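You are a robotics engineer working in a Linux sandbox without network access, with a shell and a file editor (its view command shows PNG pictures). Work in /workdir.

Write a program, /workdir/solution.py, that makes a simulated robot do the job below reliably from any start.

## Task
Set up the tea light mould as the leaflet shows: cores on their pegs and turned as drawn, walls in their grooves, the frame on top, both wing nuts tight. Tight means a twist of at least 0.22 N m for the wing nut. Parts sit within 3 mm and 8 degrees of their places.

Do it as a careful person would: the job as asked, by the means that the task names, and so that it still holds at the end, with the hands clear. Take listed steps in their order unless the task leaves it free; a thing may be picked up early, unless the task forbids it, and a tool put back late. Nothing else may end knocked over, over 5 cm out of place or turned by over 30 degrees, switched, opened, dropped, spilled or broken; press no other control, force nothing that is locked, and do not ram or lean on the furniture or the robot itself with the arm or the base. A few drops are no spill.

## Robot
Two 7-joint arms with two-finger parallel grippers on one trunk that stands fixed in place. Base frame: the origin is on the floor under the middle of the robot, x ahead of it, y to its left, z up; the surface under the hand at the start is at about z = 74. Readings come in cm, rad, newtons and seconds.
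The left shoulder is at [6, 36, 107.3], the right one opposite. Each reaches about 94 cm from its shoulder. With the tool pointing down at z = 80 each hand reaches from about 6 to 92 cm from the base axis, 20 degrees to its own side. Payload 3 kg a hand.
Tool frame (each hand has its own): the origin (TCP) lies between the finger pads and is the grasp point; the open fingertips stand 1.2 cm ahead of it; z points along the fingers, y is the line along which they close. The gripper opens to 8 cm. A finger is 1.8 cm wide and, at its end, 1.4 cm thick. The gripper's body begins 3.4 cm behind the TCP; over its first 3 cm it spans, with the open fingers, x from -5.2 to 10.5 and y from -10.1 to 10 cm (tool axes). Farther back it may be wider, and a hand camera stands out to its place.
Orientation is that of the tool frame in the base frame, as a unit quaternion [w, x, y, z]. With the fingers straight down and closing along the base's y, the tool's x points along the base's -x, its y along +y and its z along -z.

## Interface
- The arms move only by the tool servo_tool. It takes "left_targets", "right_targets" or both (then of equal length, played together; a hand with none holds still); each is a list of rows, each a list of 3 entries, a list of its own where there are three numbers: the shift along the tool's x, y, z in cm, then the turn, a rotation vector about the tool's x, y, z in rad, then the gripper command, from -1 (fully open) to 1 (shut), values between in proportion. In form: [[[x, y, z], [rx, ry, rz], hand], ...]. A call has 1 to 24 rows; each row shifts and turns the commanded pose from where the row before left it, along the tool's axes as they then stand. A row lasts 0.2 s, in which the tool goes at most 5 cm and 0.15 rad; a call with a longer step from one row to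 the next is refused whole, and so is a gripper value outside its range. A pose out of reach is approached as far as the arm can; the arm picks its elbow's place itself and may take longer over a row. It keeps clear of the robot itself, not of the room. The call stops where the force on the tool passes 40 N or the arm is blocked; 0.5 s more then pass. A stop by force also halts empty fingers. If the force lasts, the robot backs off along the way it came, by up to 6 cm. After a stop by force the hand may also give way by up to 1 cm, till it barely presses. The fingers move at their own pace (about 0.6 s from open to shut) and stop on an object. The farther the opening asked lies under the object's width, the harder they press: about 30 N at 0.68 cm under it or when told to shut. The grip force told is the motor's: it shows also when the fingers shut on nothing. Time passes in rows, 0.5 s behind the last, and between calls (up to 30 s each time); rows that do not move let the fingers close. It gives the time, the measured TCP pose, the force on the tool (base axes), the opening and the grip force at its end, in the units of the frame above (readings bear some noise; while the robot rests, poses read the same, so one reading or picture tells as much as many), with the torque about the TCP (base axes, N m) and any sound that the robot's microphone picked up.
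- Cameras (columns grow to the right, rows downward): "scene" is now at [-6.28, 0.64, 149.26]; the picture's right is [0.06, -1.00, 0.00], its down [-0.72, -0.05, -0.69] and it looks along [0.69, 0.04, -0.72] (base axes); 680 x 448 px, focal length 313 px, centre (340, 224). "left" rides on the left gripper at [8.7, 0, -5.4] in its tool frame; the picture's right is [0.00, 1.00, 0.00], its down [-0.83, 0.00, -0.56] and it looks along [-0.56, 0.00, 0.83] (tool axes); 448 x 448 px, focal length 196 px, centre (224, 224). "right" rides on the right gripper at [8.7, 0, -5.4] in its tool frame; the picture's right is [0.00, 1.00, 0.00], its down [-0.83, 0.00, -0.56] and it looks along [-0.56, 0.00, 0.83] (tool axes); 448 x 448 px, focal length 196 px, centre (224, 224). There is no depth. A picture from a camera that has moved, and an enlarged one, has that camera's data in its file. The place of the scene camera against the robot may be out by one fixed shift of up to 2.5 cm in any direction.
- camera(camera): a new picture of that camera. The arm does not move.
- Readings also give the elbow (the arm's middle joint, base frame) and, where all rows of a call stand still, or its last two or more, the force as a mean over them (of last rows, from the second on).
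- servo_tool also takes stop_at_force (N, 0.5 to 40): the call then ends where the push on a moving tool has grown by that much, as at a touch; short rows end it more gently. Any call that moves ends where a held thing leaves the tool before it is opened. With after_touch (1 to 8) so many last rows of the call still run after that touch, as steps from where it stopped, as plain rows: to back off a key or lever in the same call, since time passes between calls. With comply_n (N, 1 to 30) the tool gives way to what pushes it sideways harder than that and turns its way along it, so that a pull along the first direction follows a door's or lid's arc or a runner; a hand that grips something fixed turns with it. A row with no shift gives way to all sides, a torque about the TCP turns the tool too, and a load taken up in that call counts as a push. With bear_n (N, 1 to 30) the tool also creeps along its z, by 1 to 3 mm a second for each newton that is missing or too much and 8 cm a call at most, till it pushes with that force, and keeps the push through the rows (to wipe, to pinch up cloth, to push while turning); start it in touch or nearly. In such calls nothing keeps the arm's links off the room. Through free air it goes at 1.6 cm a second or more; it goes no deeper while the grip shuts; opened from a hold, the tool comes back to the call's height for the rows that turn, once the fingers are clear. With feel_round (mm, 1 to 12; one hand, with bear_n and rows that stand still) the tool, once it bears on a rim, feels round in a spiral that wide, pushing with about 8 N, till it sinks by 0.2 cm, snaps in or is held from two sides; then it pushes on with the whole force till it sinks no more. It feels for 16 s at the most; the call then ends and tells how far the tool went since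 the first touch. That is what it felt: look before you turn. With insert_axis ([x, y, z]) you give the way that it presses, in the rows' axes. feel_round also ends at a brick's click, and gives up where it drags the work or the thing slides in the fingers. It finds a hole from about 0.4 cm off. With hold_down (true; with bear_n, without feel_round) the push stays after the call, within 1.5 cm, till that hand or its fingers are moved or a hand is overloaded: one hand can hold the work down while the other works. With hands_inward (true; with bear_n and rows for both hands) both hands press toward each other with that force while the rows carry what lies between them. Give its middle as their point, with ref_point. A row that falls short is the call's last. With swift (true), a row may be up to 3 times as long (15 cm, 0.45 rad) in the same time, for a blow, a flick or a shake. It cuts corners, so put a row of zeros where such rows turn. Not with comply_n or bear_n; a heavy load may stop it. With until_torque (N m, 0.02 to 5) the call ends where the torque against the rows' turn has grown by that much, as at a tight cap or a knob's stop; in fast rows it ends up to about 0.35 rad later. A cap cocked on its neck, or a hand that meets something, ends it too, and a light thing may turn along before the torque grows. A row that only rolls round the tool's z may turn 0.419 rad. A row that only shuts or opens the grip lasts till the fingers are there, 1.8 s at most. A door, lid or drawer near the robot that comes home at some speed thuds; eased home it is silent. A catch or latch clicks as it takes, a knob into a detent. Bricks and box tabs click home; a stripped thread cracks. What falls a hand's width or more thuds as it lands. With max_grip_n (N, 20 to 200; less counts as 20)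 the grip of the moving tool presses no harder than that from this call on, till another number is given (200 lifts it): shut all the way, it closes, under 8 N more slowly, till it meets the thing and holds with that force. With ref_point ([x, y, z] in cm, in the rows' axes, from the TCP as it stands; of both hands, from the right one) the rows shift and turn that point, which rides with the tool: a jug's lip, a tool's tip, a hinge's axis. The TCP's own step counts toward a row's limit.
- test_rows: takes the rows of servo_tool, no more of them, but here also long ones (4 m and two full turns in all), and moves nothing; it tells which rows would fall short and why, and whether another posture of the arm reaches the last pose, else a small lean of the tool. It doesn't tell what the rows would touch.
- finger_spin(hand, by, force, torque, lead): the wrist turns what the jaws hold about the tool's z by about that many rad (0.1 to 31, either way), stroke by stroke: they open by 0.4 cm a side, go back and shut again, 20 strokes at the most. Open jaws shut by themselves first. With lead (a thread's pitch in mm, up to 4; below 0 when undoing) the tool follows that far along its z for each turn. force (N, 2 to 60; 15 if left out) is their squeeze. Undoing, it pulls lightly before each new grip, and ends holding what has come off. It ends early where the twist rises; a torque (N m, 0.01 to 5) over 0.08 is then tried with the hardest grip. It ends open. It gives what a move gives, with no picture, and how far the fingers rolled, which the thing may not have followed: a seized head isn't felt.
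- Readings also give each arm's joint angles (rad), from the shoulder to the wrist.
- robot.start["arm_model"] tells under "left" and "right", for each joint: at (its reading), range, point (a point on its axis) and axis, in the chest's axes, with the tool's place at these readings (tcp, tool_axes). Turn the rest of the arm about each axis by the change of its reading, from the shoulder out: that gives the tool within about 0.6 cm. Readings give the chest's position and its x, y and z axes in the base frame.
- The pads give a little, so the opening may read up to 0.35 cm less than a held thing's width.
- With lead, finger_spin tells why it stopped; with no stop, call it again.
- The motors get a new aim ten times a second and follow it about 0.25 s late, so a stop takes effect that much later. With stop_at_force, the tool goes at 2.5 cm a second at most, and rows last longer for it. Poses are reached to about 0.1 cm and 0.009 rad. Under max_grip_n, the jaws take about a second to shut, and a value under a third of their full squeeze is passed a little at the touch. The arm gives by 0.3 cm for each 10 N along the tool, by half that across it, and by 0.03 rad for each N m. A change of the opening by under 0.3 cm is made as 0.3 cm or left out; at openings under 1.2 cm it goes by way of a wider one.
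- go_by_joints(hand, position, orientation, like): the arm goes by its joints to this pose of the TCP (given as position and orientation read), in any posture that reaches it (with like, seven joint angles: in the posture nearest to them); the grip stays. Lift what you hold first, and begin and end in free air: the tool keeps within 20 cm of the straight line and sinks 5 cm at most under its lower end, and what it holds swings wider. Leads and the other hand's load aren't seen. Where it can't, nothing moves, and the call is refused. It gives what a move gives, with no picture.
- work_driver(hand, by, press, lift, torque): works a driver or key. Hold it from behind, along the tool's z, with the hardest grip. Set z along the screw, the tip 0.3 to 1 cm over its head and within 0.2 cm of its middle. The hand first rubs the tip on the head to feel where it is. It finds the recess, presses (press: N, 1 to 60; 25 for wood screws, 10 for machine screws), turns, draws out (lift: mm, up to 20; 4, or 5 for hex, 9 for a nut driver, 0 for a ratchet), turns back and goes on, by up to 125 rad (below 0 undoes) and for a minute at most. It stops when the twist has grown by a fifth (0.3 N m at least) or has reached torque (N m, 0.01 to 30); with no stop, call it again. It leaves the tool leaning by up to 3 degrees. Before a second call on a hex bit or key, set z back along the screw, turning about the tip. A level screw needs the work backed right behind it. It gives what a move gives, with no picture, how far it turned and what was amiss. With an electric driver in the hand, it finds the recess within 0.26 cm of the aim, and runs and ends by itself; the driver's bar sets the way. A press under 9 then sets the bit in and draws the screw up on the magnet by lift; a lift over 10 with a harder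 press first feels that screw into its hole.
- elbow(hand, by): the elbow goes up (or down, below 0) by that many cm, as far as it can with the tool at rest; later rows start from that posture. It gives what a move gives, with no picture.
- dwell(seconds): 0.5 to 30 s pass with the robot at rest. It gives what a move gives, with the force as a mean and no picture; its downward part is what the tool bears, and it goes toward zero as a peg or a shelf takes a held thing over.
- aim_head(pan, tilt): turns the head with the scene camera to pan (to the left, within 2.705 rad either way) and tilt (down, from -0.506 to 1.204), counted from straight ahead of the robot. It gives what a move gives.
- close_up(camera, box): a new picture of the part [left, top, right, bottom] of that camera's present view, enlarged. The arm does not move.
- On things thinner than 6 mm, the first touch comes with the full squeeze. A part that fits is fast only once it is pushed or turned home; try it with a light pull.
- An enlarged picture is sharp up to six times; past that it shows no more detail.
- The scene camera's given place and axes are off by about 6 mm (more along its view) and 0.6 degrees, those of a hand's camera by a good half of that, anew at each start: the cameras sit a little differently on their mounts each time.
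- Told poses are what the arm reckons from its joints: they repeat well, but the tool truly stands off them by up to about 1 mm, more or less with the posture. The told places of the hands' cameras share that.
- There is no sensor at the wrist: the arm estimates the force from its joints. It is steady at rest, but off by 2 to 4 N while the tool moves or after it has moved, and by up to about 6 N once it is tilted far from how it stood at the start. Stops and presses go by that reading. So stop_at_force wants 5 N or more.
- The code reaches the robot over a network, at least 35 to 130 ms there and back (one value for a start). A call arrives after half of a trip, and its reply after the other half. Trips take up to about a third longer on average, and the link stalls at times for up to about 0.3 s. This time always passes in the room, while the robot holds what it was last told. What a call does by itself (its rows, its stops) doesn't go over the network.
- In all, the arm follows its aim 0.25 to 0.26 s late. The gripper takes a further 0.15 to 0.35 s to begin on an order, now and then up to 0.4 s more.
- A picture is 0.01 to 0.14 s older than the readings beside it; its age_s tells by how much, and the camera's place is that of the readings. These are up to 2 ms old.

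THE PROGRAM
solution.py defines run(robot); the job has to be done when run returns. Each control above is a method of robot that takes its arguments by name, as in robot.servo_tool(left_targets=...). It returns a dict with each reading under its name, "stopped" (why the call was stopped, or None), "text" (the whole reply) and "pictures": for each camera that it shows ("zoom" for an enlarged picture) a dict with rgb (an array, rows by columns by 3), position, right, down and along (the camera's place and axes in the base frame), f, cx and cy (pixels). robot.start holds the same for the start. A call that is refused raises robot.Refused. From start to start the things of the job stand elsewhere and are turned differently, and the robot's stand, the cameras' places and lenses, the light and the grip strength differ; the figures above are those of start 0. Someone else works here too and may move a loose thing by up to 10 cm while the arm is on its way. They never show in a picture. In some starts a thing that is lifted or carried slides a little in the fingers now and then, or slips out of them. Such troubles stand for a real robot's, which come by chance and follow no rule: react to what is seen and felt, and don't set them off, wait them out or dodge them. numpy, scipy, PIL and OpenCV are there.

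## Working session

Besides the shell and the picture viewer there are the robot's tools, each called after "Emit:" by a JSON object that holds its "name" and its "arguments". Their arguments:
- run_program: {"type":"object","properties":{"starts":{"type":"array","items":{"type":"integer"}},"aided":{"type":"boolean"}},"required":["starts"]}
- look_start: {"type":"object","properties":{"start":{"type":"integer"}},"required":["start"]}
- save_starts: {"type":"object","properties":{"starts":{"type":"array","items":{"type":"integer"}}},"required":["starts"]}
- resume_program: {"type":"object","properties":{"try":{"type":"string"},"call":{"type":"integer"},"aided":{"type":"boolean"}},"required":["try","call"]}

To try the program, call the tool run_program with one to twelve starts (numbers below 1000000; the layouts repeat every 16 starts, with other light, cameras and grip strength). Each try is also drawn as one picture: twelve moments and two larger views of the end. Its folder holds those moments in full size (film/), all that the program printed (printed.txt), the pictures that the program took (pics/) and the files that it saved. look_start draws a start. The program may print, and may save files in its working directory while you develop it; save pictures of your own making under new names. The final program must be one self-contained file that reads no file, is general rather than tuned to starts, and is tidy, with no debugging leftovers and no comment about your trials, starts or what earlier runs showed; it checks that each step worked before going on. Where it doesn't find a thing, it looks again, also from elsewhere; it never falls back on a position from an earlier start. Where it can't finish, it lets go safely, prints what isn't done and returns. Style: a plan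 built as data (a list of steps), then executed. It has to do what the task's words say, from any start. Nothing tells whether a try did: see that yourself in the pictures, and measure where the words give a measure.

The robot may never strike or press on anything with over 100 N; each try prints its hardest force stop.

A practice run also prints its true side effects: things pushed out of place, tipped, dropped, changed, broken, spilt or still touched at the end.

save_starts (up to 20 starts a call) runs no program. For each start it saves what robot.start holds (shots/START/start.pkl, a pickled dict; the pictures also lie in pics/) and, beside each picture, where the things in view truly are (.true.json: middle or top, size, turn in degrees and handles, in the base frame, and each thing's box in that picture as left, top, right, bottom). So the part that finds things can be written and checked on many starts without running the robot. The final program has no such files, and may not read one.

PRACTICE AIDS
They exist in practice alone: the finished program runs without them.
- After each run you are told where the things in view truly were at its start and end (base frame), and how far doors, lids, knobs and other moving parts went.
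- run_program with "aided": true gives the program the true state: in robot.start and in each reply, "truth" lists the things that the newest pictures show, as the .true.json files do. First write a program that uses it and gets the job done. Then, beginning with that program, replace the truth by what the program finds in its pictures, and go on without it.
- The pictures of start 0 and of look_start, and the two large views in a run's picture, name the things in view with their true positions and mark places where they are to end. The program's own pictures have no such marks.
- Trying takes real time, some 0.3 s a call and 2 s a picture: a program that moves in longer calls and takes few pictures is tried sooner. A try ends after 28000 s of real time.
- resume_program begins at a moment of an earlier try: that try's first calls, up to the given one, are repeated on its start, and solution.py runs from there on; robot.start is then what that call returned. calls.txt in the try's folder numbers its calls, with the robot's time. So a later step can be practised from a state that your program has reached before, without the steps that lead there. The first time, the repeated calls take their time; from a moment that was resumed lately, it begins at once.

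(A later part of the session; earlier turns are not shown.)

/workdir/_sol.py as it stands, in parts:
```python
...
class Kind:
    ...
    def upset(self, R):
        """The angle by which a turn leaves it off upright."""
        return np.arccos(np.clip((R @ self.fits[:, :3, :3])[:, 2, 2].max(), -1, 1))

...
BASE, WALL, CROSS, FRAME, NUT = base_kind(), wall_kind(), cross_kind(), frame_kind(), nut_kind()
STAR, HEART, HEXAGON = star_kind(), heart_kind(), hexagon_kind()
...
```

```bash
cd /workdir && cat src/y_plan.py src/e_arm.py src/d_world.py
```

```text
# ---------------------------------------------------------------- the plan


class Fit:
    """A part goes down into its place on the base; entry is how deep it is guided on that way.

    way_in holds (x, y, height over the entry, turn about x, turn about y), and trials the offsets at
    which that way is tried; touch is the force that ends it. If the part catches, the presses follow,
    each with the shifts by which it rubs along x and its way of feeling. From the height slides the
    part finds home alone; shortfalls are the heights to let it go at. proof is the share of its edges
    that a look must find in place.
    """

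    most_tilt, most_offset, best_width = 0.85, np.inf, FULL_GAP
    way_in = [(0, 0, 0.4, 0, 0), (0, 0, -0.4, 0, 0)]
    trials = [(0, 0), *circle(0.15, 5)]
    touch, presses = 6, [((), {}), ((), {"feel_round": 3})]
    slides, shortfalls, proof = 0.5, (0, 0.15, 0.3), 0.5

    def __init__(self, words, kind, place, entry, heading=0.0):
        self.words, self.kind, self.entry = words, kind, entry
        self.place = pose(place, turn(heading * Z))
        self.turns, self.touches = kind.fits, [kind]

    def accepts(self, world, at):
        """Whether a part at the pose sits in this place, turned as drawn."""
        turns = self.kind.fits if len(self.kind.variants) <= 2 else self.kind.alike
        return mismatch(self.kind, at, world.base.pose @ self.place, turns) < 0.35

    def done(self, job):
        return self in job.fitted

    def advance(self, job):
        job.bring(self)


class Stand(Fit):
    """A long wall dips one end into its groove, draws it to the groove's end and lowers the other."""

    way_in = [(0.45, 0, 0.9, 0, -0.06), (0.45, 0, 0.2, 0, -0.06), (-0.15, 0, 0.2, 0, -0.06), (-0.15, 0, -0.3, 0, 0)]
    trials = [(0, 0), (0, 0.1), (0, -0.1), (-0.2, 0), (0, 0.2), (0, -0.2)]
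    touch, presses = 10, [([0.05] * 10 + [-0.05] * 3 + [0] * 3, {})]
    slides, shortfalls, proof = 0.05, (0,), 0.76

    def __init__(self, words, y):
        super().__init__(words, WALL, (0, y, 1.1), entry=0.5, heading=np.pi * (y > 0))


class Slide(Fit):
    """A cross wall enters its grooves one corner after the other, since the long walls tip easily."""

    best_width = 2.0
    way_in = [(0, 0.16, 0.8, 0.13, 0), (0, 0.16, 0, 0.13, 0), (0, -0.16, 0, 0.13, 0), (0, -0.16, -0.45, 0, 0),
              (0, 0, -0.5, 0, 0)]
    trials = [(0, 0), (0.1, 0), (-0.1, 0), (0.2, 0), (-0.2, 0), (0, 0.1), (0, -0.1)]
    presses = []
    slides, shortfalls, proof = 2.6, (1.2, 1.6, 2.0), 0.58

    def __init__(self, words, x):
        super().__init__(words, CROSS, (x, 0, BASE_TOP), entry=4.0)
        self.touches = [CROSS, WALL]


class Cover(Fit):
    """The frame goes over both studs."""

    presses = [((), {"feel_round": 4})]
    slides, shortfalls, proof = 1.3, (0, 0.5, 1.0), 0.7

    def __init__(self, words):
        super().__init__(words, FRAME, (0, 0, 5.6), entry=2.4)


class Screw(Fit):
    """A nut goes onto its stud, held on its axis at any heading."""

    most_tilt, most_offset = 0.12, 0.25
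    presses = [((), {"feel_round": 3})]
    slides, shortfalls, proof = 0.22, (0,), 0.62

    def __init__(self, words, x):
        super().__init__(words, NUT, (x, 0, 7.3), entry=0.7)
        self.turns = pose(R=turn(np.outer(np.arange(12) * np.pi / 6, Z)))

    def accepts(self, world, at):
        off = at[:3, 3] - world.seat(self)[:3, 3]
        return np.linalg.norm(off[:2]) < 0.25 and off[2] < 0.35 and at[2, 2] > 0.98


class Tighten:
    """The nuts of the given steps are screwed down; the torque leaves a margin for its rough reading."""

    kind = None

    def __init__(self, words, seats, torque):
        self.words, self.seats, self.torque = words, seats, torque

    def done(self, job):
        return job.tight

    def advance(self, job):
        job.tighten(self)


NUTS = [Screw("first wing nut on its stud", -STUD_X), Screw("second wing nut on its stud", STUD_X)]
PLAN = [
    Fit("star core on its peg", STAR, (-6, 0, BASE_TOP), entry=1.0),
    Fit("heart core on its peg", HEART, (0, 0, BASE_TOP), entry=1.0),
    Fit("hexagon core on its peg", HEXAGON, (6, 0, BASE_TOP), entry=1.0),
    Stand("back wall in its groove", 3.1),
    Stand("front wall in its groove", -3.1),
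    Slide("second cross wall in its grooves", -3),
    Slide("third cross wall in its grooves", 3),
    Slide("first cross wall in its grooves", -9),
    Slide("fourth cross wall in its grooves", 9),
    Cover("frame on top"),
    *NUTS,
    Tighten("both wing nuts tight", NUTS, torque=0.7),
]
MOST_MOVES, MOST_DOUBT = 110, 24


def run(robot):
    job, most_fitted = Job(robot), 0
    for _ in range(MOST_MOVES):
        try:
            job.catch_up()
            step = next((s for s in PLAN if not s.done(job)), None)
            if step is None:
                break
            if len(job.fitted) > most_fitted:
                most_fitted, job.doubt = len(job.fitted), 0.0
            step.advance(job)
        except (Trouble, robot.Refused, ValueError, IndexError) as trouble:
            print(f"Trouble: {trouble}.")
            job.suspect(trouble)
            if job.doubt > MOST_DOUBT:
                break
    job.withdraw()
    undone = [step.words for step in PLAN if not step.done(job)]
    print("Not done: " + "; ".join(undone) + "." if undone else "The mould is set up.")
# ---------------------------------------------------------------- the arms

PALM_FRONT = Solid(PALM.pieces[:1], step=3)
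# Balls that hold an arm: share of the way from elbow to wrist, offset towards the trunk, radius.
LINKS = np.array([(0, -5.5, 6), (0, 5.5, 6), (0.2, 0, 6), (0.4, 0, 6), (0.6, 2, 6), (0.8, 7, 5), (1, 7, 5.5),
                  (1, 0, 7.5)])
GRIP_FORCE = 35
FELL_SHORT = "the arm fell short"


class Trouble(Exception):
    """A step did not go as meant."""


class Lost(Trouble):
    """A thing is not where it was thought to be."""

    def __init__(self, thing, how="is not where it was"):
        super().__init__(f"the {thing.kind.name} {how}")
        self.thing = thing


class Load:
    """A thing in a hand: grasp is the tool's pose in the thing's own axes."""

    def __init__(self, thing, grasp, width):
        self.thing, self.grasp, self.width = thing, grasp, width


class Arm:
    """One arm with its gripper and camera, and a model of its joints."""

    def __init__(self, robot, side, readings):
        self.robot, self.side, self.readings = robot, side, readings
        self.sign = 1 if side == "left" else -1
        model = robot.start["arm_model"][side]
        chest = pose(robot.start["chest position"], np.transpose(robot.start["chest axes"]))
        self.points, self.axes = apply(chest, model["point"]), unit(model["axis"]) @ chest[:3, :3].T
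        self.zero_tool = chest @ pose(model["tcp"], np.transpose(model["tool_axes"]))
        self.zero, self.limits = np.array(model["at"]), np.array(model["range"])
        self.aim, self.opening, self.load = self.tool, FULL_GAP, None
        self.mount, self.cast = np.eye(4), colour_cast(robot.start["pictures"][side])

    # ------------------------------------------------------------ readings

    @property
    def tool(self):
        w, x, y, z = self.readings[self.side + "_orientation"]
        return pose(self.readings[self.side + "_position"], Rotation.from_quat([x, y, z, w]).as_matrix())

    @property
    def gap(self):
        return self.readings[self.side + "_finger_gap"]

    @property
    def order(self):
        return float(1 - self.opening / 4)

    @property
    def joints(self):
        return np.array(self.readings[self.side + "_joint angles"])

    @property
    def bodies(self):
        return [(PALM_FRONT, self.tool)] + [(FINGER, T) for T in finger_poses(self.tool, self.gap)]

    def holding(self):
        """The present grasp, as the one offer to move the load."""
        return {self: (self.load.grasp[None], np.array([self.load.width]), np.zeros(1))}

    # ------------------------------------------------------------ the model

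    def forward(self, q):
        """Tool poses, and each joint's point and axis, for rows of joint angles."""
        T, points, axes = np.eye(4), [], []
        for k in range(7):
            R = turn(np.outer(q[:, k] - self.zero[k], self.axes[k]))
            T = T @ pose(self.points[k] - R @ self.points[k], R)
            points.append(apply(T, self.points[k]))
            axes.append(T[:, :3, :3] @ self.axes[k])
        return T @ self.zero_tool, np.stack(points, 1), np.stack(axes, 1)

    def solve(self, tools, margin=0.2):
        """Joint angles for tool poses, with the elbow up, and which of the poses they reach."""
        home = np.array([0, 0.3, 0, 2.0, 0, 0.7, 0])
        q = np.tile(home, (len(tools), 1))
        for turn_number in range(30):
            T, points, axes = self.forward(q)
            z = T[:, :3, 2]
            miss = np.c_[(tools - T)[:, :3, 3] / 30, np.cross(z, tools[:, :3, 2])]
            turning = axes - z[:, None] * np.sum(axes * z[:, None], -1, keepdims=True)
            J = np.concatenate([np.cross(axes, T[:, None, :3, 3] - points) / 30, turning], -1)[:, :6]
            pull = (home - q)[:, :6] * (0.3 if turn_number < 22 else 0)
            want = miss - np.einsum("njk,nj->nk", J, pull)
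            normal = np.swapaxes(J, 1, 2) @ J + 0.003 * np.eye(6)
            step = pull + (J @ np.linalg.solve(normal, want[..., None]))[..., 0]
            q[:, :6] += step / np.maximum(1, np.abs(step).max(1, keepdims=True) / 0.4)
            q = q.clip(self.limits[:, 0] + 0.06, self.limits[:, 1] - 0.06)
            q[:, 3] = q[:, 3].clip(0.6, None)
        roll = np.arctan2(np.sum(np.cross(T[:, :3, 0], tools[:, :3, 0]) * axes[:, 6], -1),
                          np.sum(T[:, :3, 0] * tools[:, :3, 0], -1))
        middle, half = self.limits[6].mean(), np.ptp(self.limits[6]) / 2
        q[:, 6] = middle + (roll - middle + np.pi) % (2 * np.pi) - np.pi
        return q, (np.linalg.norm(miss, axis=1) < 0.006) & (np.abs(q[:, 6] - middle) < half - margin)

    def track(self, tools):
        """The joint angles with which the arm will follow the poses: it moves its joints least."""
        rows = [self.joints]
        for tool in np.repeat(tools, 2, axis=0):
            T, points, axes = (v[0] for v in self.forward(rows[-1][None]))
            J = np.c_[np.cross(axes, T[:3, 3] - points), 30 * axes].T
            rows.append(rows[-1] + np.linalg.pinv(J) @ (difference(tool, T) * np.repeat((1, 30), 3)))
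        return np.array(rows[2::2])

    def roll_room(self):
        """How far the tool can still roll backwards and forwards about its z."""
        room = np.abs(self.limits[6] - self.joints[6]) - 0.2
        return room if self.axes[6] @ self.zero_tool[:3, 2] > 0 else room[::-1]

    def slack(self, q):
        return np.minimum(q - self.limits[:, 0], self.limits[:, 1] - q)

    def strain(self, q):
        """A cost for postures near the stretched arm or a joint's limit."""
        return 6 * np.maximum(0, 1.1 - q[:, 3]) + 4 * np.maximum(0, 0.5 - self.slack(q)).sum(1)

    def links(self, q):
        """The middles of the balls of LINKS."""
        _, points, axes = self.forward(q)
        return np.stack([(1 - s) * points[:, 3] + s * points[:, 5] - self.sign * aside * axes[:, 5 if s else 3]
                         for s, aside, _ in LINKS], 1)

    def skin(self, tool=None, q=None):
        """Points on the hand and the arm, as they stand or at a pose."""
        tool, q = (self.tool, self.joints) if tool is None else (tool, q)
        ball = unit(lattice(1, 1, 1, step=0.5))
        arm = self.links(q[None])[0][:, None] + LINKS[:, 2, None, None] * ball
        hand = [apply(tool, PALM.skin)] + [apply(T, FINGER.skin) for T in finger_poses(tool, self.gap)]
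        return np.vstack(hand + list(arm))

    # ------------------------------------------------------------ moving

    def call(self, name, **arguments):
        reply = getattr(self.robot, name)(**arguments)
        self.readings.update(reply)
        if self.load is not None:
            self.load.thing.pose = self.tool @ inverse(self.load.grasp)
        return reply

    def rows(self, poses):
        steps = [inverse(A) @ B for A, B in zip(poses, poses[1:])]
        return {self.side + "_targets": [[T[:3, 3].tolist(), turn_vector(T[:3, :3]).tolist(), self.order]
                                         for T in steps]}

    def can_follow(self, path):
        some = np.unique(np.linspace(0, len(path) - 1, 25).round().astype(int))
        reply = self.robot.test_rows(**self.rows([path[k] for k in some]))
        return "row" not in str(reply.get(self.side + " hand would fall short"))

    def follow(self, path, step=4.5, **options):
        """Moves through the poses; tells why it stopped early, if it did."""
        poses = [self.aim]
        for goal in path:
            poses += between(poses[-1], goal, step, 0.135 if self.load is None else 0.1)
        for first in range(0, len(poses) - 1, 24):
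            stopped = self.stretch(poses[first:first + 25], **options)
            if stopped:
                return stopped
        return None

    def stretch(self, poses, **options):
        """One call's worth of poses; a small miss at their end is made up for once."""
        goal = poses[-1]
        for _ in range(2):
            stopped = self.call("servo_tool", **self.rows([self.aim, *poses[1:]]), **options)["stopped"]
            distance, angle = apart(self.tool, goal)
            there = not stopped and distance < 0.3 and angle < 0.03
            self.aim = nudged(goal, 0.3 * difference(self.tool, goal)) if there else self.tool
            self.check_load()
            if there or stopped or distance > 2 or angle > 0.2:
                break
            poses = [self.aim, *between(self.aim, goal, 1.0, 0.1)]
        return stopped or (None if distance < 0.5 and angle < 0.05 else FELL_SHORT)

    def check_load(self):
        if self.load is not None and self.gap < self.load.width - 0.7:
            thing, self.load = self.load.thing, None
            raise Lost(thing, "slipped out of the fingers")

    def arrives(self, path, step=4.5, **options):
        """Moves through the poses, none of which should touch; tells whether the arm reached that far."""
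        stopped = self.follow(path, step, **options)
        if stopped and stopped != FELL_SHORT:
            raise Trouble(f"a move of the {self.side} arm ended early: {stopped}")
        return not stopped

    def go(self, *path, **options):
        if not self.arrives(path, **options):
            raise Trouble(f"the {self.side} arm fell short")

    def straighten(self):
        """Brings the elbow back on top, from where it has wandered, with the tool where it is."""
        q, reached = self.solve(self.aim[None], margin=0)
        count = int(np.abs(q[0] - self.joints).max() / 0.25 + 0.2) * reached[0]
        x, y, z, w = Rotation.from_matrix(self.aim[:3, :3]).as_quat().tolist()
        for like in np.linspace(self.joints, q[0], count + 1)[1:]:
< truncated lines 348-354 >
...wn till the tool bears with the force, and rubs along by the given shifts."""
        rows = [[(shift @ self.tool[:3, :3]).tolist(), [0, 0, 0], self.order] for shift in [0 * Z] * 5 + list(rub)]
        self.call("servo_tool", **{self.side + "_targets": rows}, bear_n=force,
                  insert_axis=(-self.tool[2, :3]).tolist(), **options)
        self.aim = self.tool
        self.check_load()

    def roll(self, angle, step=0.4, **options):
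        """Rolls the tool about its z; tells how far it came, and why it stopped early, if it did."""
        count, goal = int(np.clip(np.ceil(abs(angle) / step), 1, 24)), self.aim @ pose(R=turn(angle * Z))
        rows = [[[0, 0, 0], [0, 0, angle / count], self.order]] * count
        halfway = self.tool @ pose(R=turn(angle / 2 * Z))
        stopped = self.call("servo_tool", **{self.side + "_targets": rows}, **options)["stopped"]
        self.aim = self.tool if stopped or apart(self.tool, goal)[1] > 0.05 else goal
        return angle / 2 + turn_vector((inverse(halfway) @ self.tool)[:3, :3])[2], stopped

    def set_gap(self, gap, **options):
        self.opening = min(gap, FULL_GAP)
        still = [[[0, 0, 0], [0, 0, 0], self.order]] * 3
        self.call("servo_tool", **{self.side + "_targets": still}, **options)

    def shut(self):
        self.set_gap(0, max_grip_n=GRIP_FORCE)

    # ------------------------------------------------------------ looking

    def view(self, about=None, radius=0.0):
        """The hand camera's picture, or its enlarged part that shows a ball."""
        if about is None:
            picture = self.call("camera", camera=self.side)["pictures"][self.side]
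        else:
            local = apply(inverse(self.tool @ CAMERA @ self.mount), about)
            scale = CAMERA_FOCUS / max(local[2], 1.0)
            half = np.clip(radius * scale * np.linalg.norm(local) / max(local[2], 1.0), 38, CAMERA_SIZE / 2)
            u, v = np.clip(CAMERA_SIZE / 2 + scale * local[:2], half, CAMERA_SIZE - half)
            frame = [int(u - half), int(v - half), int(u + half), int(v + half)]
            picture = self.call("close_up", camera=self.side, box=frame)["pictures"]["zoom"]
        return View(picture, self.cast, self.mount, self.bodies)
# ---------------------------------------------------------------- what stands where

ON_BOARD = spread(1, 0.01, 0.002, 0.3)


class World:
    """The board, the leaflet, the side wall, the mould's base and the parts, as last seen."""

    def __init__(self):
        self.board = self.leaflet = self.base = None
        self.wall_y = -np.inf
        self.loose, self.placed, self.not_found = [], [], []

    def things(self, but=()):
        known = [self.leaflet, self.base] + self.placed + self.loose
        return [t for t in known if t is not None and t not in but]

    def bodies(self, but=()):
        return [t.body for t in self.things(but)]

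    def points(self, but=()):
        return np.vstack([t.skin for t in self.things(but)])

    def seat(self, step):
        """Where a step's part belongs; for a cross wall, as the grooved walls stand."""
        seat = self.base.pose @ step.place
        walls = [t.pose for t in self.placed if t.kind is WALL]
        if step.kind is CROSS and len(walls) == 2:
            grooves = np.array([(x, 0.2, 4.5) for x in (-9, -3, 3, 9)])
            ends = [min(apply(at, grooves), key=lambda p: np.linalg.norm(p - seat[:3, 3])) for at in walls]
            ends = sorted(apply(inverse(seat), np.array(ends)) * (1, 1, 0), key=lambda p: p[1])
            seat = seat @ pose(np.mean(ends, axis=0), swing(Y, ends[1] - ends[0]))
        return seat

    def on_mould(self, thing):
        """How far a loose thing lies off the base, seen from above."""
        return BASE.plain.distance(apply(inverse(self.base.pose), thing.skin) * (1, 1, 0) + Z).min()

    def move_base(self, at):
        """Sets the base's pose, and takes along what is mounted on it."""
        for thing in self.placed:
            thing.pose = at @ inverse(self.base.pose) @ thing.pose
        self.base.pose = at

    def inset(self, points):
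        """How far within the board's rim the points lie, seen from above."""
        local = apply(inverse(self.board.pose), points)
        return (BOARD.solid.high[:2] - np.abs(local[..., :2])).min(-1)

    def near_table_edge(self, point):
        return apply(inverse(self.board.pose), point)[1] < BOARD.solid.low[1] - 2

    def floor(self, points, grow=0.0):
        return np.where(self.inset(points) > -grow, BOARD_TOP, TABLE_TOP)

    def headroom(self, points):
        """How far the points stay from the table, the board and the side wall."""
        board = np.maximum(points[..., 2] - BOARD_TOP, -self.inset(points))
        return np.minimum(np.minimum(board, points[..., 2] - TABLE_TOP), points[..., 1] - self.wall_y)

    def find_board(self, views):
        spots = lattice(45, 70, 0, step=1.0) + (60, 0, BOARD_TOP)
        purple = sum(v.sample(v.mask("purple"), spots).astype(int) for v in views)
        purple = (purple > 0.5 * sum(v.shows(spots).astype(int) for v in views)).reshape(91, 141)
        _, labels, sizes, _ = cv2.connectedComponentsWithStats(purple.astype(np.uint8))
        if len(sizes) < 2 or sizes[1:, 4].max() < 600:
            return False
        spots = spots[labels.ravel() == 1 + sizes[1:, 4].argmax(), :2]
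        (x, y), (a, b), angle = cv2.minAreaRect(spots.astype(np.float32))
        heading = (np.radians(angle + 90 * (a < b)) % np.pi) - np.pi
        at = pose((x, y, TABLE_TOP), turn(heading * Z))
        self.board = Thing(BOARD, fit(BOARD.solid, at, views, spread(3, 0.01, 0.001, 0.1), (2, 1, 0.6)))
        self.leaflet = Thing(LEAFLET, self.board.pose @ pose(36 * Y))
        return True

    def find_side_wall(self, views):
        """The table ends at a wall on the right, where its wood gives way to grey."""
        y = np.arange(self.board.middle[1] - 42, -100, -0.5)
        wood, seen = 0, 0
        for x in self.board.middle[0] + np.arange(-12, 13, 4):
            line = np.c_[np.full(len(y), x), y, np.full(len(y), TABLE_TOP)]
            for view in views:
                shown = view.shows(line) & view.clear(line)
                seen, wood = seen + shown, wood + (shown & view.sample(view.mask("wood"), line))
        self.wall_y = y[np.argmax(np.cumsum(wood - 0.5 * seen))] + 1.0

    def find_leaflet(self, views):
        turns = turn(np.outer(np.radians(np.arange(-40, 41, 4)), Z)) @ self.board.pose[:3, :3]
        behind = apply(self.board.pose, 36 * Y)
        slopes = [outline_slopes(v, "grey", self.things([self.leaflet]), behind, 1.2)[:1] for v in views]
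        poses, offsets = LEAFLET.lying(turns, *behind[:2], TABLE_TOP), lattice(14, 30, 0, step=1.0)
        scores = sweep(LEAFLET.solid, poses, offsets, views, slopes, count=120)
        self.leaflet = Thing(LEAFLET, best_poses(LEAFLET, poses, offsets, scores, 1)[0][0])

    def floors(self, spot, size):
        """The heights at which a thing of the size may lie about a spot: table, board or mould."""
        floors = {float(self.floor(spot, grow)) for grow in (-3, 3)}
        if self.base and BASE.plain.distance(apply(inverse(self.base.pose), spot) * (1, 1, 0)) < 2 + 0.4 * size:
            top = max([BOARD_TOP + 2.5] + [t.skin[:, 2].max() for t in self.placed if t.kind is not NUT])
            floors |= set(np.arange(BOARD_TOP + 0.75, top + 0.4, 0.75))
        return np.array(sorted(floors))

    def rest_search(self, kind, spot, half, step, views, slopes, count):
        """The best outlines of a thing that lies level about a spot, with their scores."""
        poses = kind.lying(resting_turns(kind, 1.5 * step), *spot[:2], 0)
        lifts = np.outer(self.floors(spot, kind.solid.radius), Z)
        offsets = (lattice(half, half, 0, step=step) + lifts[:, None]).reshape(-1, 3)
        return best_poses(kind, poses, offsets, sweep(kind.plain, poses, offsets, views, slopes, 32), count)

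    def outlines(self, kind, views, slopes, margin):
        """Poses at which wide views show an outline like the kind's, the clearest first."""
        spots = apply(self.board.pose, lattice(41 + margin, 17 + margin, 0, step=0.7) + 1.5 * Z)
        spots = spots[spots[:, 1] > self.wall_y + 2]
        if self.base:
            spots = np.vstack([spots, apply(self.base.pose, lattice(14, 6, 2.8, step=0.7) + 4.5 * Z)])
        rims = sum(v.sample(np.abs(sum(s)[1:-1, 1:-1]) > 0.4, spots).astype(int)
                   for v, s in zip(views, slopes))
        seen = sum(v.shows(spots).astype(int) for v in views)
        inward = circle(min(kind.solid.high[:2]), 8)[:, None]
        tiles = np.unique(np.round((spots[rims > 0.3 * seen, :2] + inward).reshape(-1, 2) / 6), axis=0)
        found = []
        for x, y in 6 * tiles:
            spot = np.array([x, y, BOARD_TOP])
            showing = [(v, s) for v, s in zip(views, slopes) if v.shows(spot, -30)]
            if showing:
                found += self.rest_search(kind, spot, 3, 0.4 if kind is NUT else 0.5, *zip(*showing), 1)
        return [at for at, score in sorted(found, key=lambda f: -f[1]) if score > 0.25]

    def merit(self, kind, at, views, slopes):
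        """How well wide views bear out a thing at the pose; less on the mould or where none was found."""
        others, skin = self.bodies(), apply(at, kind.plain.skin)
        shown = sum(np.mean(v.shows(skin) & v.clear(skin, others)) for v in views)
        rims = sweep(kind.plain, at[None], np.zeros((1, 3)), views, slopes)[0, 0]
        misses = sum(t.kind is kind and np.linalg.norm(t.middle - apply(at, kind.pivot)) < 2.5
                     for t in self.not_found)
        misses += self.base is not None and self.on_mould(Thing(kind, at)) < 0
        return Match(kind, at, views, others).edges * rims / (shown + 0.8) * 0.6 ** misses

    def scan(self, kind, count, views, margin, before=()):
        """Up to so many things of the kind that wide views show and the known ones leave unexplained.

        One of those that were there before is kept if it is found where it was.
        """
        slopes = [outline_slopes(v, kind.colour, self.things(), self.board.middle, 0.45) for v in views]
        found = [(1.5 * self.merit(kind, t.pose, views, slopes), t) for t in before]
        for at in self.outlines(kind, views, slopes, margin):
            new = all(mismatch(kind, at, t.pose) > 1.2 for _, t in found)
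            if len(found) < 2 * count + 10 and new and self.vacant(kind, at, []):
                at = fit(kind.plain, at, views, spread(1, 0.1, 0.01, 1), (0.6, 0.45, 0.3), self.bodies())
                found.append((self.merit(kind, at, views, slopes), Thing(kind, at)))
        things = []
        for merit, thing in sorted(found, key=lambda f: -f[0]):
            if merit > 0.03 and len(things) < count and self.vacant(kind, thing.pose, things):
                things.append(thing)
        return things

    def locate(self, thing, views):
        """The best match for a thing about where it was: as it was, lying level, or lying anyhow."""
        kind, known, near = thing.kind, self.things([thing]), thing.middle
        others, long = self.bodies([thing]), kind.solid.radius > 5
        step, free = 0.4 if long else 0.25, spread(2, 1, 0.5, 1)

        def best(poses):
            matches = [refined(kind, at, views, others, free) for at in poses]
            return max(matches, key=lambda m: m.score - max(0, self.sunk(thing, m.pose) - 0.25))

        def slopes(cell):
            return [outline_slopes(v, kind.colour, known, near, cell) for v in views]

        starts = [at for at, _ in self.rest_search(kind, near, 3, step, views, slopes(step), 4)]
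        match = best([thing.pose] + starts)
        if match.score < 0.62 or self.sunk(thing, match.pose) > 0.25:
            starts.append(match.pose)
            for width, count, cell in ((3.0, 1500, 0.7), (1.2, 800, 0.4), (0.4, 400, 0.25)):
                cell *= 1.4 if long else 1
                poses = np.vstack([starts] + [jostled(kind, at, width, count // len(starts)) for at in starts])
                offsets = lattice(*[(1 + (width > 2)) * cell] * 3, step=cell)
                scores = sweep(kind.plain, poses, offsets, views, slopes(cell))
                starts = [at for at, _ in best_poses(kind, poses, offsets, scores, 10)]
            match = best([match.pose] + starts)
        match = best_variant(kind, match.pose, views, others, thing.pose)
        match = polished(kind, refined(kind, match.pose, views, others, free, 0.17), views, others, free)
        hover = self.headroom(apply(match.pose, kind.solid.corners)).min()
        for at, weights in ((self.laid(kind, match.pose), ON_BOARD),
                            (shifted(match.pose, -hover * Z), spread(1, 0.01, 0.1, 0.1))):
            if mismatch(kind, at, match.pose) < 0.45:
                resting = refined(kind, at, views, others, weights, 0.17)
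                if resting.edges > match.edges - 0.06:
                    return resting
        return match

    def locate_fitted(self, step, thing, views):
        """The best match for a part in its place; for a nut, at any heading and height on its stud."""
        stud, others = self.seat(step)[:2, 3], self.bodies([thing])
        if step.kind is not NUT:
            weights = spread(0.2, 0.2, 0.03, 0.02)
            return polished(step.kind, tracked(step.kind, thing.pose, views, others, weights), views, others, weights)
        starts = [pose(np.r_[stud, BOARD_TOP + FRAME_TOP + height], turn(k * np.pi / 6 * Z))
                  for height in (0.1, 0.6) for k in range(6)]
        matches = [refined(NUT, at, views, others, spread(0.04, 0.3, 0.02, 0.5)) for at in starts]
        return max(matches, key=lambda m: m.edges)

    def sunk(self, thing, at):
        """How deep a thing at the pose would stand in the table, the board or the mould."""
        skin = apply(at, thing.kind.solid.skin)
        solids = [t.body for t in [self.base] + self.placed if t is not thing]
        return -min([self.headroom(skin).min()] + [s.distance(apply(inverse(T), skin)).min() for s, T in solids])

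    def laid(self, kind, at):
        """The nearest pose in which the kind lies level on the board or the table."""
        ups = np.array([v[:3, :3] @ R[2] for R in kind.rests for v in kind.alike]) @ at[:3, :3].T
        up, pivot = ups[ups[:, 2].argmax()], apply(at, kind.pivot)
        return kind.lying(swing(up, Z) @ at[:3, :3], *pivot[:2], self.floor(pivot))

    def vacant(self, kind, at, more):
        """Whether a thing of the kind could lie there beside those known."""
        pivot = apply(at, kind.pivot)
        points = np.vstack([t.skin for t in self.things() + more])
        at = shifted(at, np.outer((0, 0.8), Z))
        twins = [t for t in self.things() + more if t.kind is kind and np.linalg.norm(t.middle - pivot) < 1.8]
        return not twins and kind.solid.room(at, points).max() > -0.4
```

```bash
cd /workdir && cat t_h.py off.py mkcp.py dev_run.py dev.py summ.sh; ls runs | tail -12
```

```text
exec(open("off.py").read())
j=job_at('runs/039_start46/cp271.pkl'); W=j.world; P=j.planner
t=[t for t in W.loose if t.kind is HEART][0]; k=HEART
print([R[2] for R in k.rests],[R[2] for R in k.set_downs])
off=P.offers(t)
for arm,(g,w,c) in off.items():
    i=np.flatnonzero(np.isfinite(c)); print(arm.side,len(i))
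    seen=set()
    for n in i[np.argsort(c[i])]:
        key=(tuple(np.abs(g[n][:3,1]).round(1)),tuple(g[n][:3,2].round(1)))
        if key not in seen: seen.add(key); print('  y',g[n][:3,1],'z',g[n][:3,2],'p',g[n][:3,3],'c %.1f'%c[n],'tilt %.0f'%np.degrees(tilt(t.pose@g[n])), 'upright room %.2f'%P.above_floor(pose((0,0,BOARD_TOP)),g[[n]],w[[n]]+.6)[0])
import build, pickle, numpy as np, glob, json, sys, time, os
src=open('/workdir/_sol.py').read()
exec(src)
_d=open('/workdir/dev.py').read()
exec(_d[_d.index('_KINDS = '):])
from PIL import Image
np.set_printoptions(precision=2,suppress=True,linewidth=200)
def note(*a): print(*a)
class _R: pass
def job_at(f):
    d=pickle.load(open(f,'rb')); return _restore(_R(),d)
def unslim(vs):
    out=[]
    for d in vs:
        v=View.__new__(View); v.__dict__.update(d); v.rgb=v.rgb.astype(np.float32); v.bodies=[(globals()[s],T) for s,T in v.bodies]; v.drawn={}; out.append(v)
    return out
def shot(f):
    d=pickle.load(open(f,'rb')); W=World(); _load_world(W,d['world']); return _KINDS[d['kind']],d['at'],unslim(d['views']),W
def overlay(kind,at,views,others=()):
    ims=[]
    for v in views:
        im=v.rgb.astype(np.uint8).copy(); e=Edges(v,kind.solid,at,0.1,others); uv=v.project(e.p)[0]
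        for (a,b),s in zip(uv,e.support): cv2.circle(im,(int(a*16),int(b*16)),14,(0,255,0) if s>.5 else (255,0,0),-1,cv2.LINE_AA,4)
        ims.append(cv2.resize(im,(448,448)))
    return np.hstack(ims)
import sys, pickle
out = {}
for spec in sys.argv[1:]:
    run, n = spec.split(':')
    d = pickle.load(open(f'runs/{run}/cp{n}.pkl', 'rb'))
    for p in d['start']['pictures'].values():
        p['rgb'] = p['rgb'][::4, ::4].copy()
    out[tuple(round(v) for v in d['readings']['left_position'] + d['readings']['right_position']) + (d['readings']['time'],)] = pickle.dumps(d)
    print(run, n, d['readings']['time'])
open('dev_cp.py', 'w').write('CPS = %r\n' % out)
_run, _Job = run, Job
def _adv(cls):
    f = cls.advance
    def g(self, job):
        note('STEP', self.words, 'cp', _checkpoint(job)); return f(self, job)
    cls.advance = g
_adv(Fit); _adv(Tighten)
_wrap(Job, 'suspect', lambda j, r, t: note('TROUBLE', t, '@', ' '.join(f.name for f in _tb.extract_tb(t.__traceback__)[1:] if f.name not in 'g advance'), 'call', _CALLS[0]))
_lf = World.locate_fitted
def _lfit(self, step, thing, views):
    m = _lf(self, step, thing, views); ok = m.edges > step.proof and step.accepts(self, m.pose)
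    d = difference(m.pose @ pose(step.kind.pivot), self.base.pose @ step.place @ pose(step.kind.pivot))
    f = _overlay('fit', step.kind, m.pose, views, self.bodies([thing])) if not ok or m.edges < 0.55 else ''
    if f: _keep(f, kind=step.kind.name, at=thing.pose, views=_slim(views))
    note('  check', step.words[:14], 'e%.2f' % m.edges, d[:3], '%.2f' % mismatch(step.kind, m.pose, self.base.pose @ step.place), '' if ok else 'BAD', f); return m
World.locate_fitted = _lfit
def run(robot):
    global Job
    r = _Counting(robot)
    if 'CPS' in globals():
        CP = min(CPS.items(), key=lambda kv: np.abs(np.array(kv[0][:6]) - np.r_[robot.start['left_position'], robot.start['right_position']]).sum() + 0.01 * abs(kv[0][6] - robot.start['time']))[1]
        Job = lambda _: globals().get('PATCH', lambda j, s: j)(_restore(r, _pickle.loads(CP)), robot.start)
    try:
        if 'HOOK' in globals(): HOOK(r)
        _run(r)
        j = _JOB[-1]; note('END', len(j.fitted), j.tight, 'calls', _CALLS[0], 'sim', j.arms[0].readings['time'])
    except Exception:
        note('CRASH', _tb.format_exc()[-900:])
import time as _time, pickle as _pickle, traceback as _tb
from PIL import Image as _Image
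np.set_printoptions(precision=2, suppress=True, linewidth=200)
_T0 = _time.time(); _N = [0]; _JOB = []
_LOG = open('log.txt', 'w')
def note(*a): print('%4.0f' % (_time.time() - _T0), *a, flush=True, file=_LOG)
def _overlay(name, kind, at, views, others):
    ims = []
    for v in views[:4]:
        im = v.rgb.astype(np.uint8).copy()
        e = Edges(v, kind.solid, at, 0.1, others); uv = v.project(e.p)[0]
        for (a, b), s in zip(uv, e.support): cv2.circle(im, (int(a * 16), int(b * 16)), 14, (0, 255, 0) if s > .5 else (255, 0, 0), -1, cv2.LINE_AA, 4)
        ims.append(cv2.resize(im, (448, 448)))
    _N[0] += 1; f = 'o%03d_%s_%s.jpg' % (_N[0], name, kind.name.split()[0]); _Image.fromarray(np.hstack(ims)).save(f, quality=88); return f
def _slim(views):
    import copy
    out = []
    for v in views:
        v = copy.copy(v); v.blurs = {}; v.rgb = v.rgb.astype(np.uint8); v.shade = v.shade.astype(np.uint8); v.bodies = [('FINGER' if s is FINGER else 'PALM_FRONT', T) for s, T in v.bodies]; out.append(v.__dict__)
    return out
def _wstate(W):
    d = lambda t: t and (t.kind.name, t.pose, t.socket_seen)
    return dict(board=d(W.board), leaflet=d(W.leaflet), base=d(W.base), wall_y=W.wall_y, loose=[d(t) for t in W.loose], placed=[d(t) for t in W.placed])
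def _keep(f, **k):
    _pickle.dump(dict(k, world=_wstate(_JOB[-1].world)), open(f[:-4] + '.pkl', 'wb'))
_tracked = tracked
def tracked(kind, at, views, others, weights, *k, **kw):
    m = _tracked(kind, at, views, others, weights, *k, **kw)
    if isinstance(kind, Assembly): kind.name, kind.pivot = BASE.name, BASE.pivot
    f = _overlay('tr', kind, m.pose, views, others); d = difference(m.pose @ pose(kind.pivot), at @ pose(kind.pivot))
    _keep(f, kind=kind.name, at=at, views=_slim(views), weights=weights)
    note('   ', f[:-4], 'e%.2f c%.2f' % (m.edges, m.colour), d[:3], np.degrees(d[3:]).round(1)); return m
_locate = World.locate
def _loc(self, thing, views, **k):
    m = _locate(self, thing, views, **k); kind = thing.kind
    f = _overlay('loc', kind, m.pose, views, self.bodies([thing])); p = apply(m.pose, kind.pivot)
    _keep(f, kind=kind.name, at=thing.pose, views=_slim(views))
    note('   ', f[:-4], 'e%.2f c%.2f' % (m.edges, m.colour), p, 'moved', p - thing.middle, 'up', m.pose[2, :3], 'off level %.2f' % mismatch(kind, m.pose, self.laid(kind, m.pose))); return m
World.locate = _loc
_nm = Planner.next_move
def _next(self, thing, step, offers, *a, **k):
    m = _nm(self, thing, step, offers, *a, **k)
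    if m.arm: note('  move', thing.kind.name, m.arm.side, 'cost %.1f w%.2f tilt %.0f>%.0f' % (m.cost, m.width, np.degrees(tilt(thing.pose @ m.grasp)), np.degrees(tilt(m.to @ m.grasp))), 'home' if m.home else m.to[:3, 3], 'grasp', m.grasp[:3, 3])
    return m
Planner.next_move = _next
def _wrap(cls, name, after):
    f = getattr(cls, name)
    def g(self, *a, **k):
        r = f(self, *a, **k); after(self, r, *a); return r
    setattr(cls, name, g)
_wrap(Job, '__init__', lambda j, r, *a: _JOB.append(j))
_wrap(Job, 'calibrate', lambda j, r, arm, *a: note('mount', arm.side, difference(arm.mount, np.eye(4)) * [1, 1, 1, 57, 57, 57], 'base', j.world.base.pose[:3, 3], 'yaw %.2f' % np.degrees(np.arctan2(*j.world.base.pose[1::-1, 0]))))
_TRUTH = {}
def _fp(j, r, views):
    _N[0] += 1; _keep('o%03d_survey.jpg' % _N[0], kind='wing nut', at=None, views=_slim(views), truth=_TRUTH.get('all'))
_wrap(Job, 'find_parts', _fp)
_wrap(Job, 'find_parts', lambda j, r, *a: note('parts', ' '.join('%s(%.1f,%.1f)' % (t.kind.name[:4], *t.middle[:2]) for t in j.world.loose)))
_wrap(Arm, 'shut', lambda a, r: note('  gap %.2f' % a.gap, a.readings[a.side + '_grasp_force'], a.readings[a.side + '_force']))
_call = Arm.call
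def _c(self, name, **k):
    q0 = self.joints; r = _call(self, name, **k)
    if name == 'go_by_joints' and (np.abs(q0 - self.joints).max() > 0.6 or np.abs(self.joints - k['like']).max() > 0.1): note('  gbj', self.side, q0, self.joints, np.array(k['like']))
    if r.get('truth'):
        _TRUTH['last'] = r['truth']
        if name == 'camera': _TRUTH['all'] = (_TRUTH.get('all', []) + [r['truth']])[-4:]
    if r.get('stopped') and 'as much as was asked' not in r['stopped']: note('  STOP', name, r['stopped'][:90], *([self.tool[:3, 3], self.joints, r[self.side + '_elbow'], r[self.side + '_force']] if 'sank' not in r['stopped'] else []))
    for line in r.get('text', '').splitlines():
        if any(w in line.lower() for w in ('sound', 'heard', 'thud', 'click', 'crack')): note('  SOUND', line[:120])
    return r
Arm.call = _c
_KINDS = {k.name: k for k in (BASE, WALL, CROSS, FRAME, NUT, STAR, HEART, HEXAGON, BOARD, LEAFLET)}
_CALLS = [0]
class _Counting:
    def __init__(s, r): s.__dict__['r'] = r; s.__dict__['start'] = r.start
    def __getattr__(s, n):
        f = getattr(s.r, n)
        if not callable(f) or isinstance(f, type): return f
        def g(**k):
            _CALLS[0] += 1; return f(**k)
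        return g
def _load_world(W, d):
    def t(x):
        th = Thing(_KINDS[x[0]], pose(x[1][:3, 3], Rotation.from_matrix(x[1][:3, :3]).as_matrix())); th.socket_seen = x[2]; return th
    W.board, W.leaflet, W.base, W.wall_y = t(d['board']), t(d['leaflet']), t(d['base']), d['wall_y']
    W.loose, W.placed = [t(x) for x in d['loose']], [t(x) for x in d['placed']]
def _checkpoint(job):
    W = job.world
    d = dict(world=_wstate(W), start={k: v for k, v in job.robot.start.items() if k != 'truth'}, readings={k: v for k, v in job.arms[0].readings.items() if k not in ('pictures', 'truth')}, calls=_CALLS[0], surveys=job.surveys,
             fitted={PLAN.index(s): W.placed.index(t) for s, t in job.fitted.items()},
             arms=[(a.mount, a.aim, a.opening, a.load and (W.loose.index(a.load.thing) if a.load.thing in W.loose else -1, a.load.grasp, a.load.width)) for a in job.arms])
    _pickle.dump(d, open('cp%d.pkl' % _CALLS[0], 'wb')); return _CALLS[0]
def _restore(robot, d):
    robot.__dict__['start'] = d['start']; job = globals().get('_Job', Job)(robot); job.stock_taken = job.scene = True; job.arms[0].readings.update(d['readings']); _load_world(job.world, d['world']); _CALLS[0] = d['calls']; job.surveys = d['surveys']
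    job.fitted = {PLAN[i]: job.world.placed[j] for i, j in d['fitted'].items()}
    for a, (m, aim, o, l) in zip(job.arms, d['arms']):
        a.mount, a.aim, a.opening = m, aim, o; a.load = l and Load(job.world.loose[l[0]], l[1], l[2])
    return job

def truth(*names): return [(t['name'][:5], t['centre'], t['yaw'], t['tilt'], t['foot_top_z'][0]) for t in _TRUTH.get('last', []) if any(n in t['name'] for n in names)]
def _calviews(arm, views): _keep('cal_%s_%d.jpg' % (arm.side, _CALLS[0]), kind='mould base', at=None, views=_slim(views), truth=_TRUTH.get('last'))
#!/bin/bash
for d in "$@"; do echo "== $d"; grep -E "TROUBLE|END|CRASH|Error|BAD|SOUND" $d/log.txt | cut -c1-190; done
035_start28
036_start20
037_start26
038_start26
039_start32
039_start33
039_start36
039_start42
039_start43
039_start44
039_start46
039_start47
```

```bash
cd /workdir && python3 build.py >/dev/null; cat build.py; python3 t_h.py; cat > t_r.py <<'E'
exec(open("off.py").read())
for k in (STAR,HEART,HEXAGON,CROSS,WALL,FRAME,NUT):
    print(k.name,len(k.grasps),'rests',[R[2] for R in k.rests],'\n    set_downs',[(R[2],round(k.upset(R),2)) for R in k.set_downs])
E
python3 t_r.py
```

```text
import glob,sys
parts=[open(f).read().strip('\n') for f in sorted(glob.glob('/workdir/src/[a-y]_*.py'))]
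src='\n\n\n'.join(parts)+'\n'
if __name__=='__main__':
    extra=''.join('\n\n'+open(a).read() for a in sys.argv[1:])
    open('/workdir/solution.py','w').write(src+extra)
    compile(src+extra,'solution.py','exec'); print(len(src.splitlines()),'lines')
else:
    open('/workdir/_sol.py','w').write(src)
[array([0., 0., 1.]), array([ 0.73,  0.69, -0.  ]), array([-0., -1.,  0.])] [array([0., 0., 1.]), array([-0.73,  0.69,  0.  ]), array([ 0., -1.,  0.]), array([ 0.73,  0.69, -0.  ]), array([-0.,  0., -1.])]
left 18
  y [-0.71  0.71  0.  ] z [-0.71 -0.71 -0.  ] p [0.18 0.66 1.35] c 4.2 tilt 2 upright room -1.00
  y [ 0.71 -0.71 -0.  ] z [-0.68 -0.68 -0.26] p [0.24 0.72 1.09] c 5.1 tilt 15 upright room -1.00
  y [-0.71  0.71  0.  ] z [-0.68 -0.68  0.26] p [0.24 0.72 1.61] c 5.5 tilt 15 upright room -1.00
  y [ 0.71 -0.71 -0.  ] z [-0.61 -0.61 -0.5 ] p [0.28 0.76 1.26] c 6.0 tilt 30 upright room -1.00
right 20
  y [-0.71  0.71  0.  ] z [-0.71 -0.71 -0.  ] p [0.18 0.66 1.35] c 5.2 tilt 2 upright room -1.00
  y [-0.71  0.71  0.  ] z [-0.68 -0.68 -0.26] p [0.17 0.65 1.48] c 6.2 tilt 15 upright room -1.00
  y [-0.71  0.71  0.  ] z [-0.68 -0.68  0.26] p [0.24 0.72 1.61] c 6.5 tilt 15 upright room -1.00
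  y [ 0.71 -0.71 -0.  ] z [-0.61 -0.61 -0.5 ] p [0.28 0.76 1.26] c 7.3 tilt 30 upright room -1.00
star core 4700 rests [array([0., 0., 1.]), array([0.95, 0.31, 0.  ])] 
    set_downs [(array([0., 0., 1.]), np.float64(0.0)), (array([-0.95,  0.31,  0.  ]), np.float64(1.57)), (array([-0.59, -0.81,  0.  ]), np.float64(1.57)), (array([0., 1., 0.]), np.float64(1.57)), (array([ 0.59, -0.81,  0.  ]), np.float64(1.57)), (array([0.95, 0.31, 0.  ]), np.float64(1.57)), (array([-0.,  0., -1.]), np.float64(3.14))]
heart core 1828 rests [array([0., 0., 1.]), array([ 0.73,  0.69, -0.  ]), array([-0., -1.,  0.])] 
    set_downs [(array([0., 0., 1.]), np.float64(0.0)), (array([-0.73,  0.69,  0.  ]), np.float64(1.57)), (array([ 0., -1.,  0.]), np.float64(1.57)), (array([ 0.73,  0.69, -0.  ]), np.float64(1.57)), (array([-0.,  0., -1.]), np.float64(3.14))]
hexagon core 3120 rests [array([0., 0., 1.]), array([ 0.87,  0.5 , -0.  ])] 
    set_downs [(array([0., 0., 1.]), np.float64(0.0)), (array([-0.87, -0.5 , -0.  ]), np.float64(1.57)), (array([-0.87,  0.5 , -0.  ]), np.float64(1.57)), (array([ 0., -1., -0.]), np.float64(1.57)), (array([-0.,  1., -0.]), np.float64(1.57)), (array([ 0.87, -0.5 , -0.  ]), np.float64(1.57)), (array([ 0.87,  0.5 , -0.  ]), np.float64(1.57)), (array([-0.,  0., -1.]), np.float64(3.14))]
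cross wall 3512 rests [array([0., 0., 1.]), array([1., 0., 0.]), array([0., 1., 0.])] 
    set_downs [(array([ 0.,  0., -1.]), np.float64(0.0)), (array([0., 0., 1.]), np.float64(0.0)), (array([-1., -0.,  0.]), np.float64(1.57)), (array([ 0., -1.,  0.]), np.float64(1.57)), (array([0., 1., 0.]), np.float64(1.57)), (array([1., 0., 0.]), np.float64(1.57))]
grooved wall 684 rests [array([0., 0., 1.]), array([0., 1., 0.])] 
    set_downs [(array([-0.,  0., -1.]), np.float64(0.0)), (array([0., 0., 1.]), np.float64(0.0)), (array([ 0., -1.,  0.]), np.float64(1.57)), (array([0., 1., 0.]), np.float64(1.57))]
clamp frame 288 rests [array([0., 0., 1.]), array([0., 1., 0.])] 
    set_downs [(array([ 0.,  0., -1.]), np.float64(0.0)), (array([0., 0., 1.]), np.float64(0.0)), (array([ 0., -1.,  0.]), np.float64(1.57)), (array([0., 1., 0.]), np.float64(1.57))]
wing nut 856 rests [array([0., 0., 1.]), array([0.26, 0.97, 0.  ]), array([0., 1., 0.]), array([ 0.26, -0.97,  0.  ]), array([-0.  , -0.88, -0.48]), array([ 0.,  0., -1.])] 
    set_downs [(array([0., 0., 1.]), np.float64(0.0))]
```

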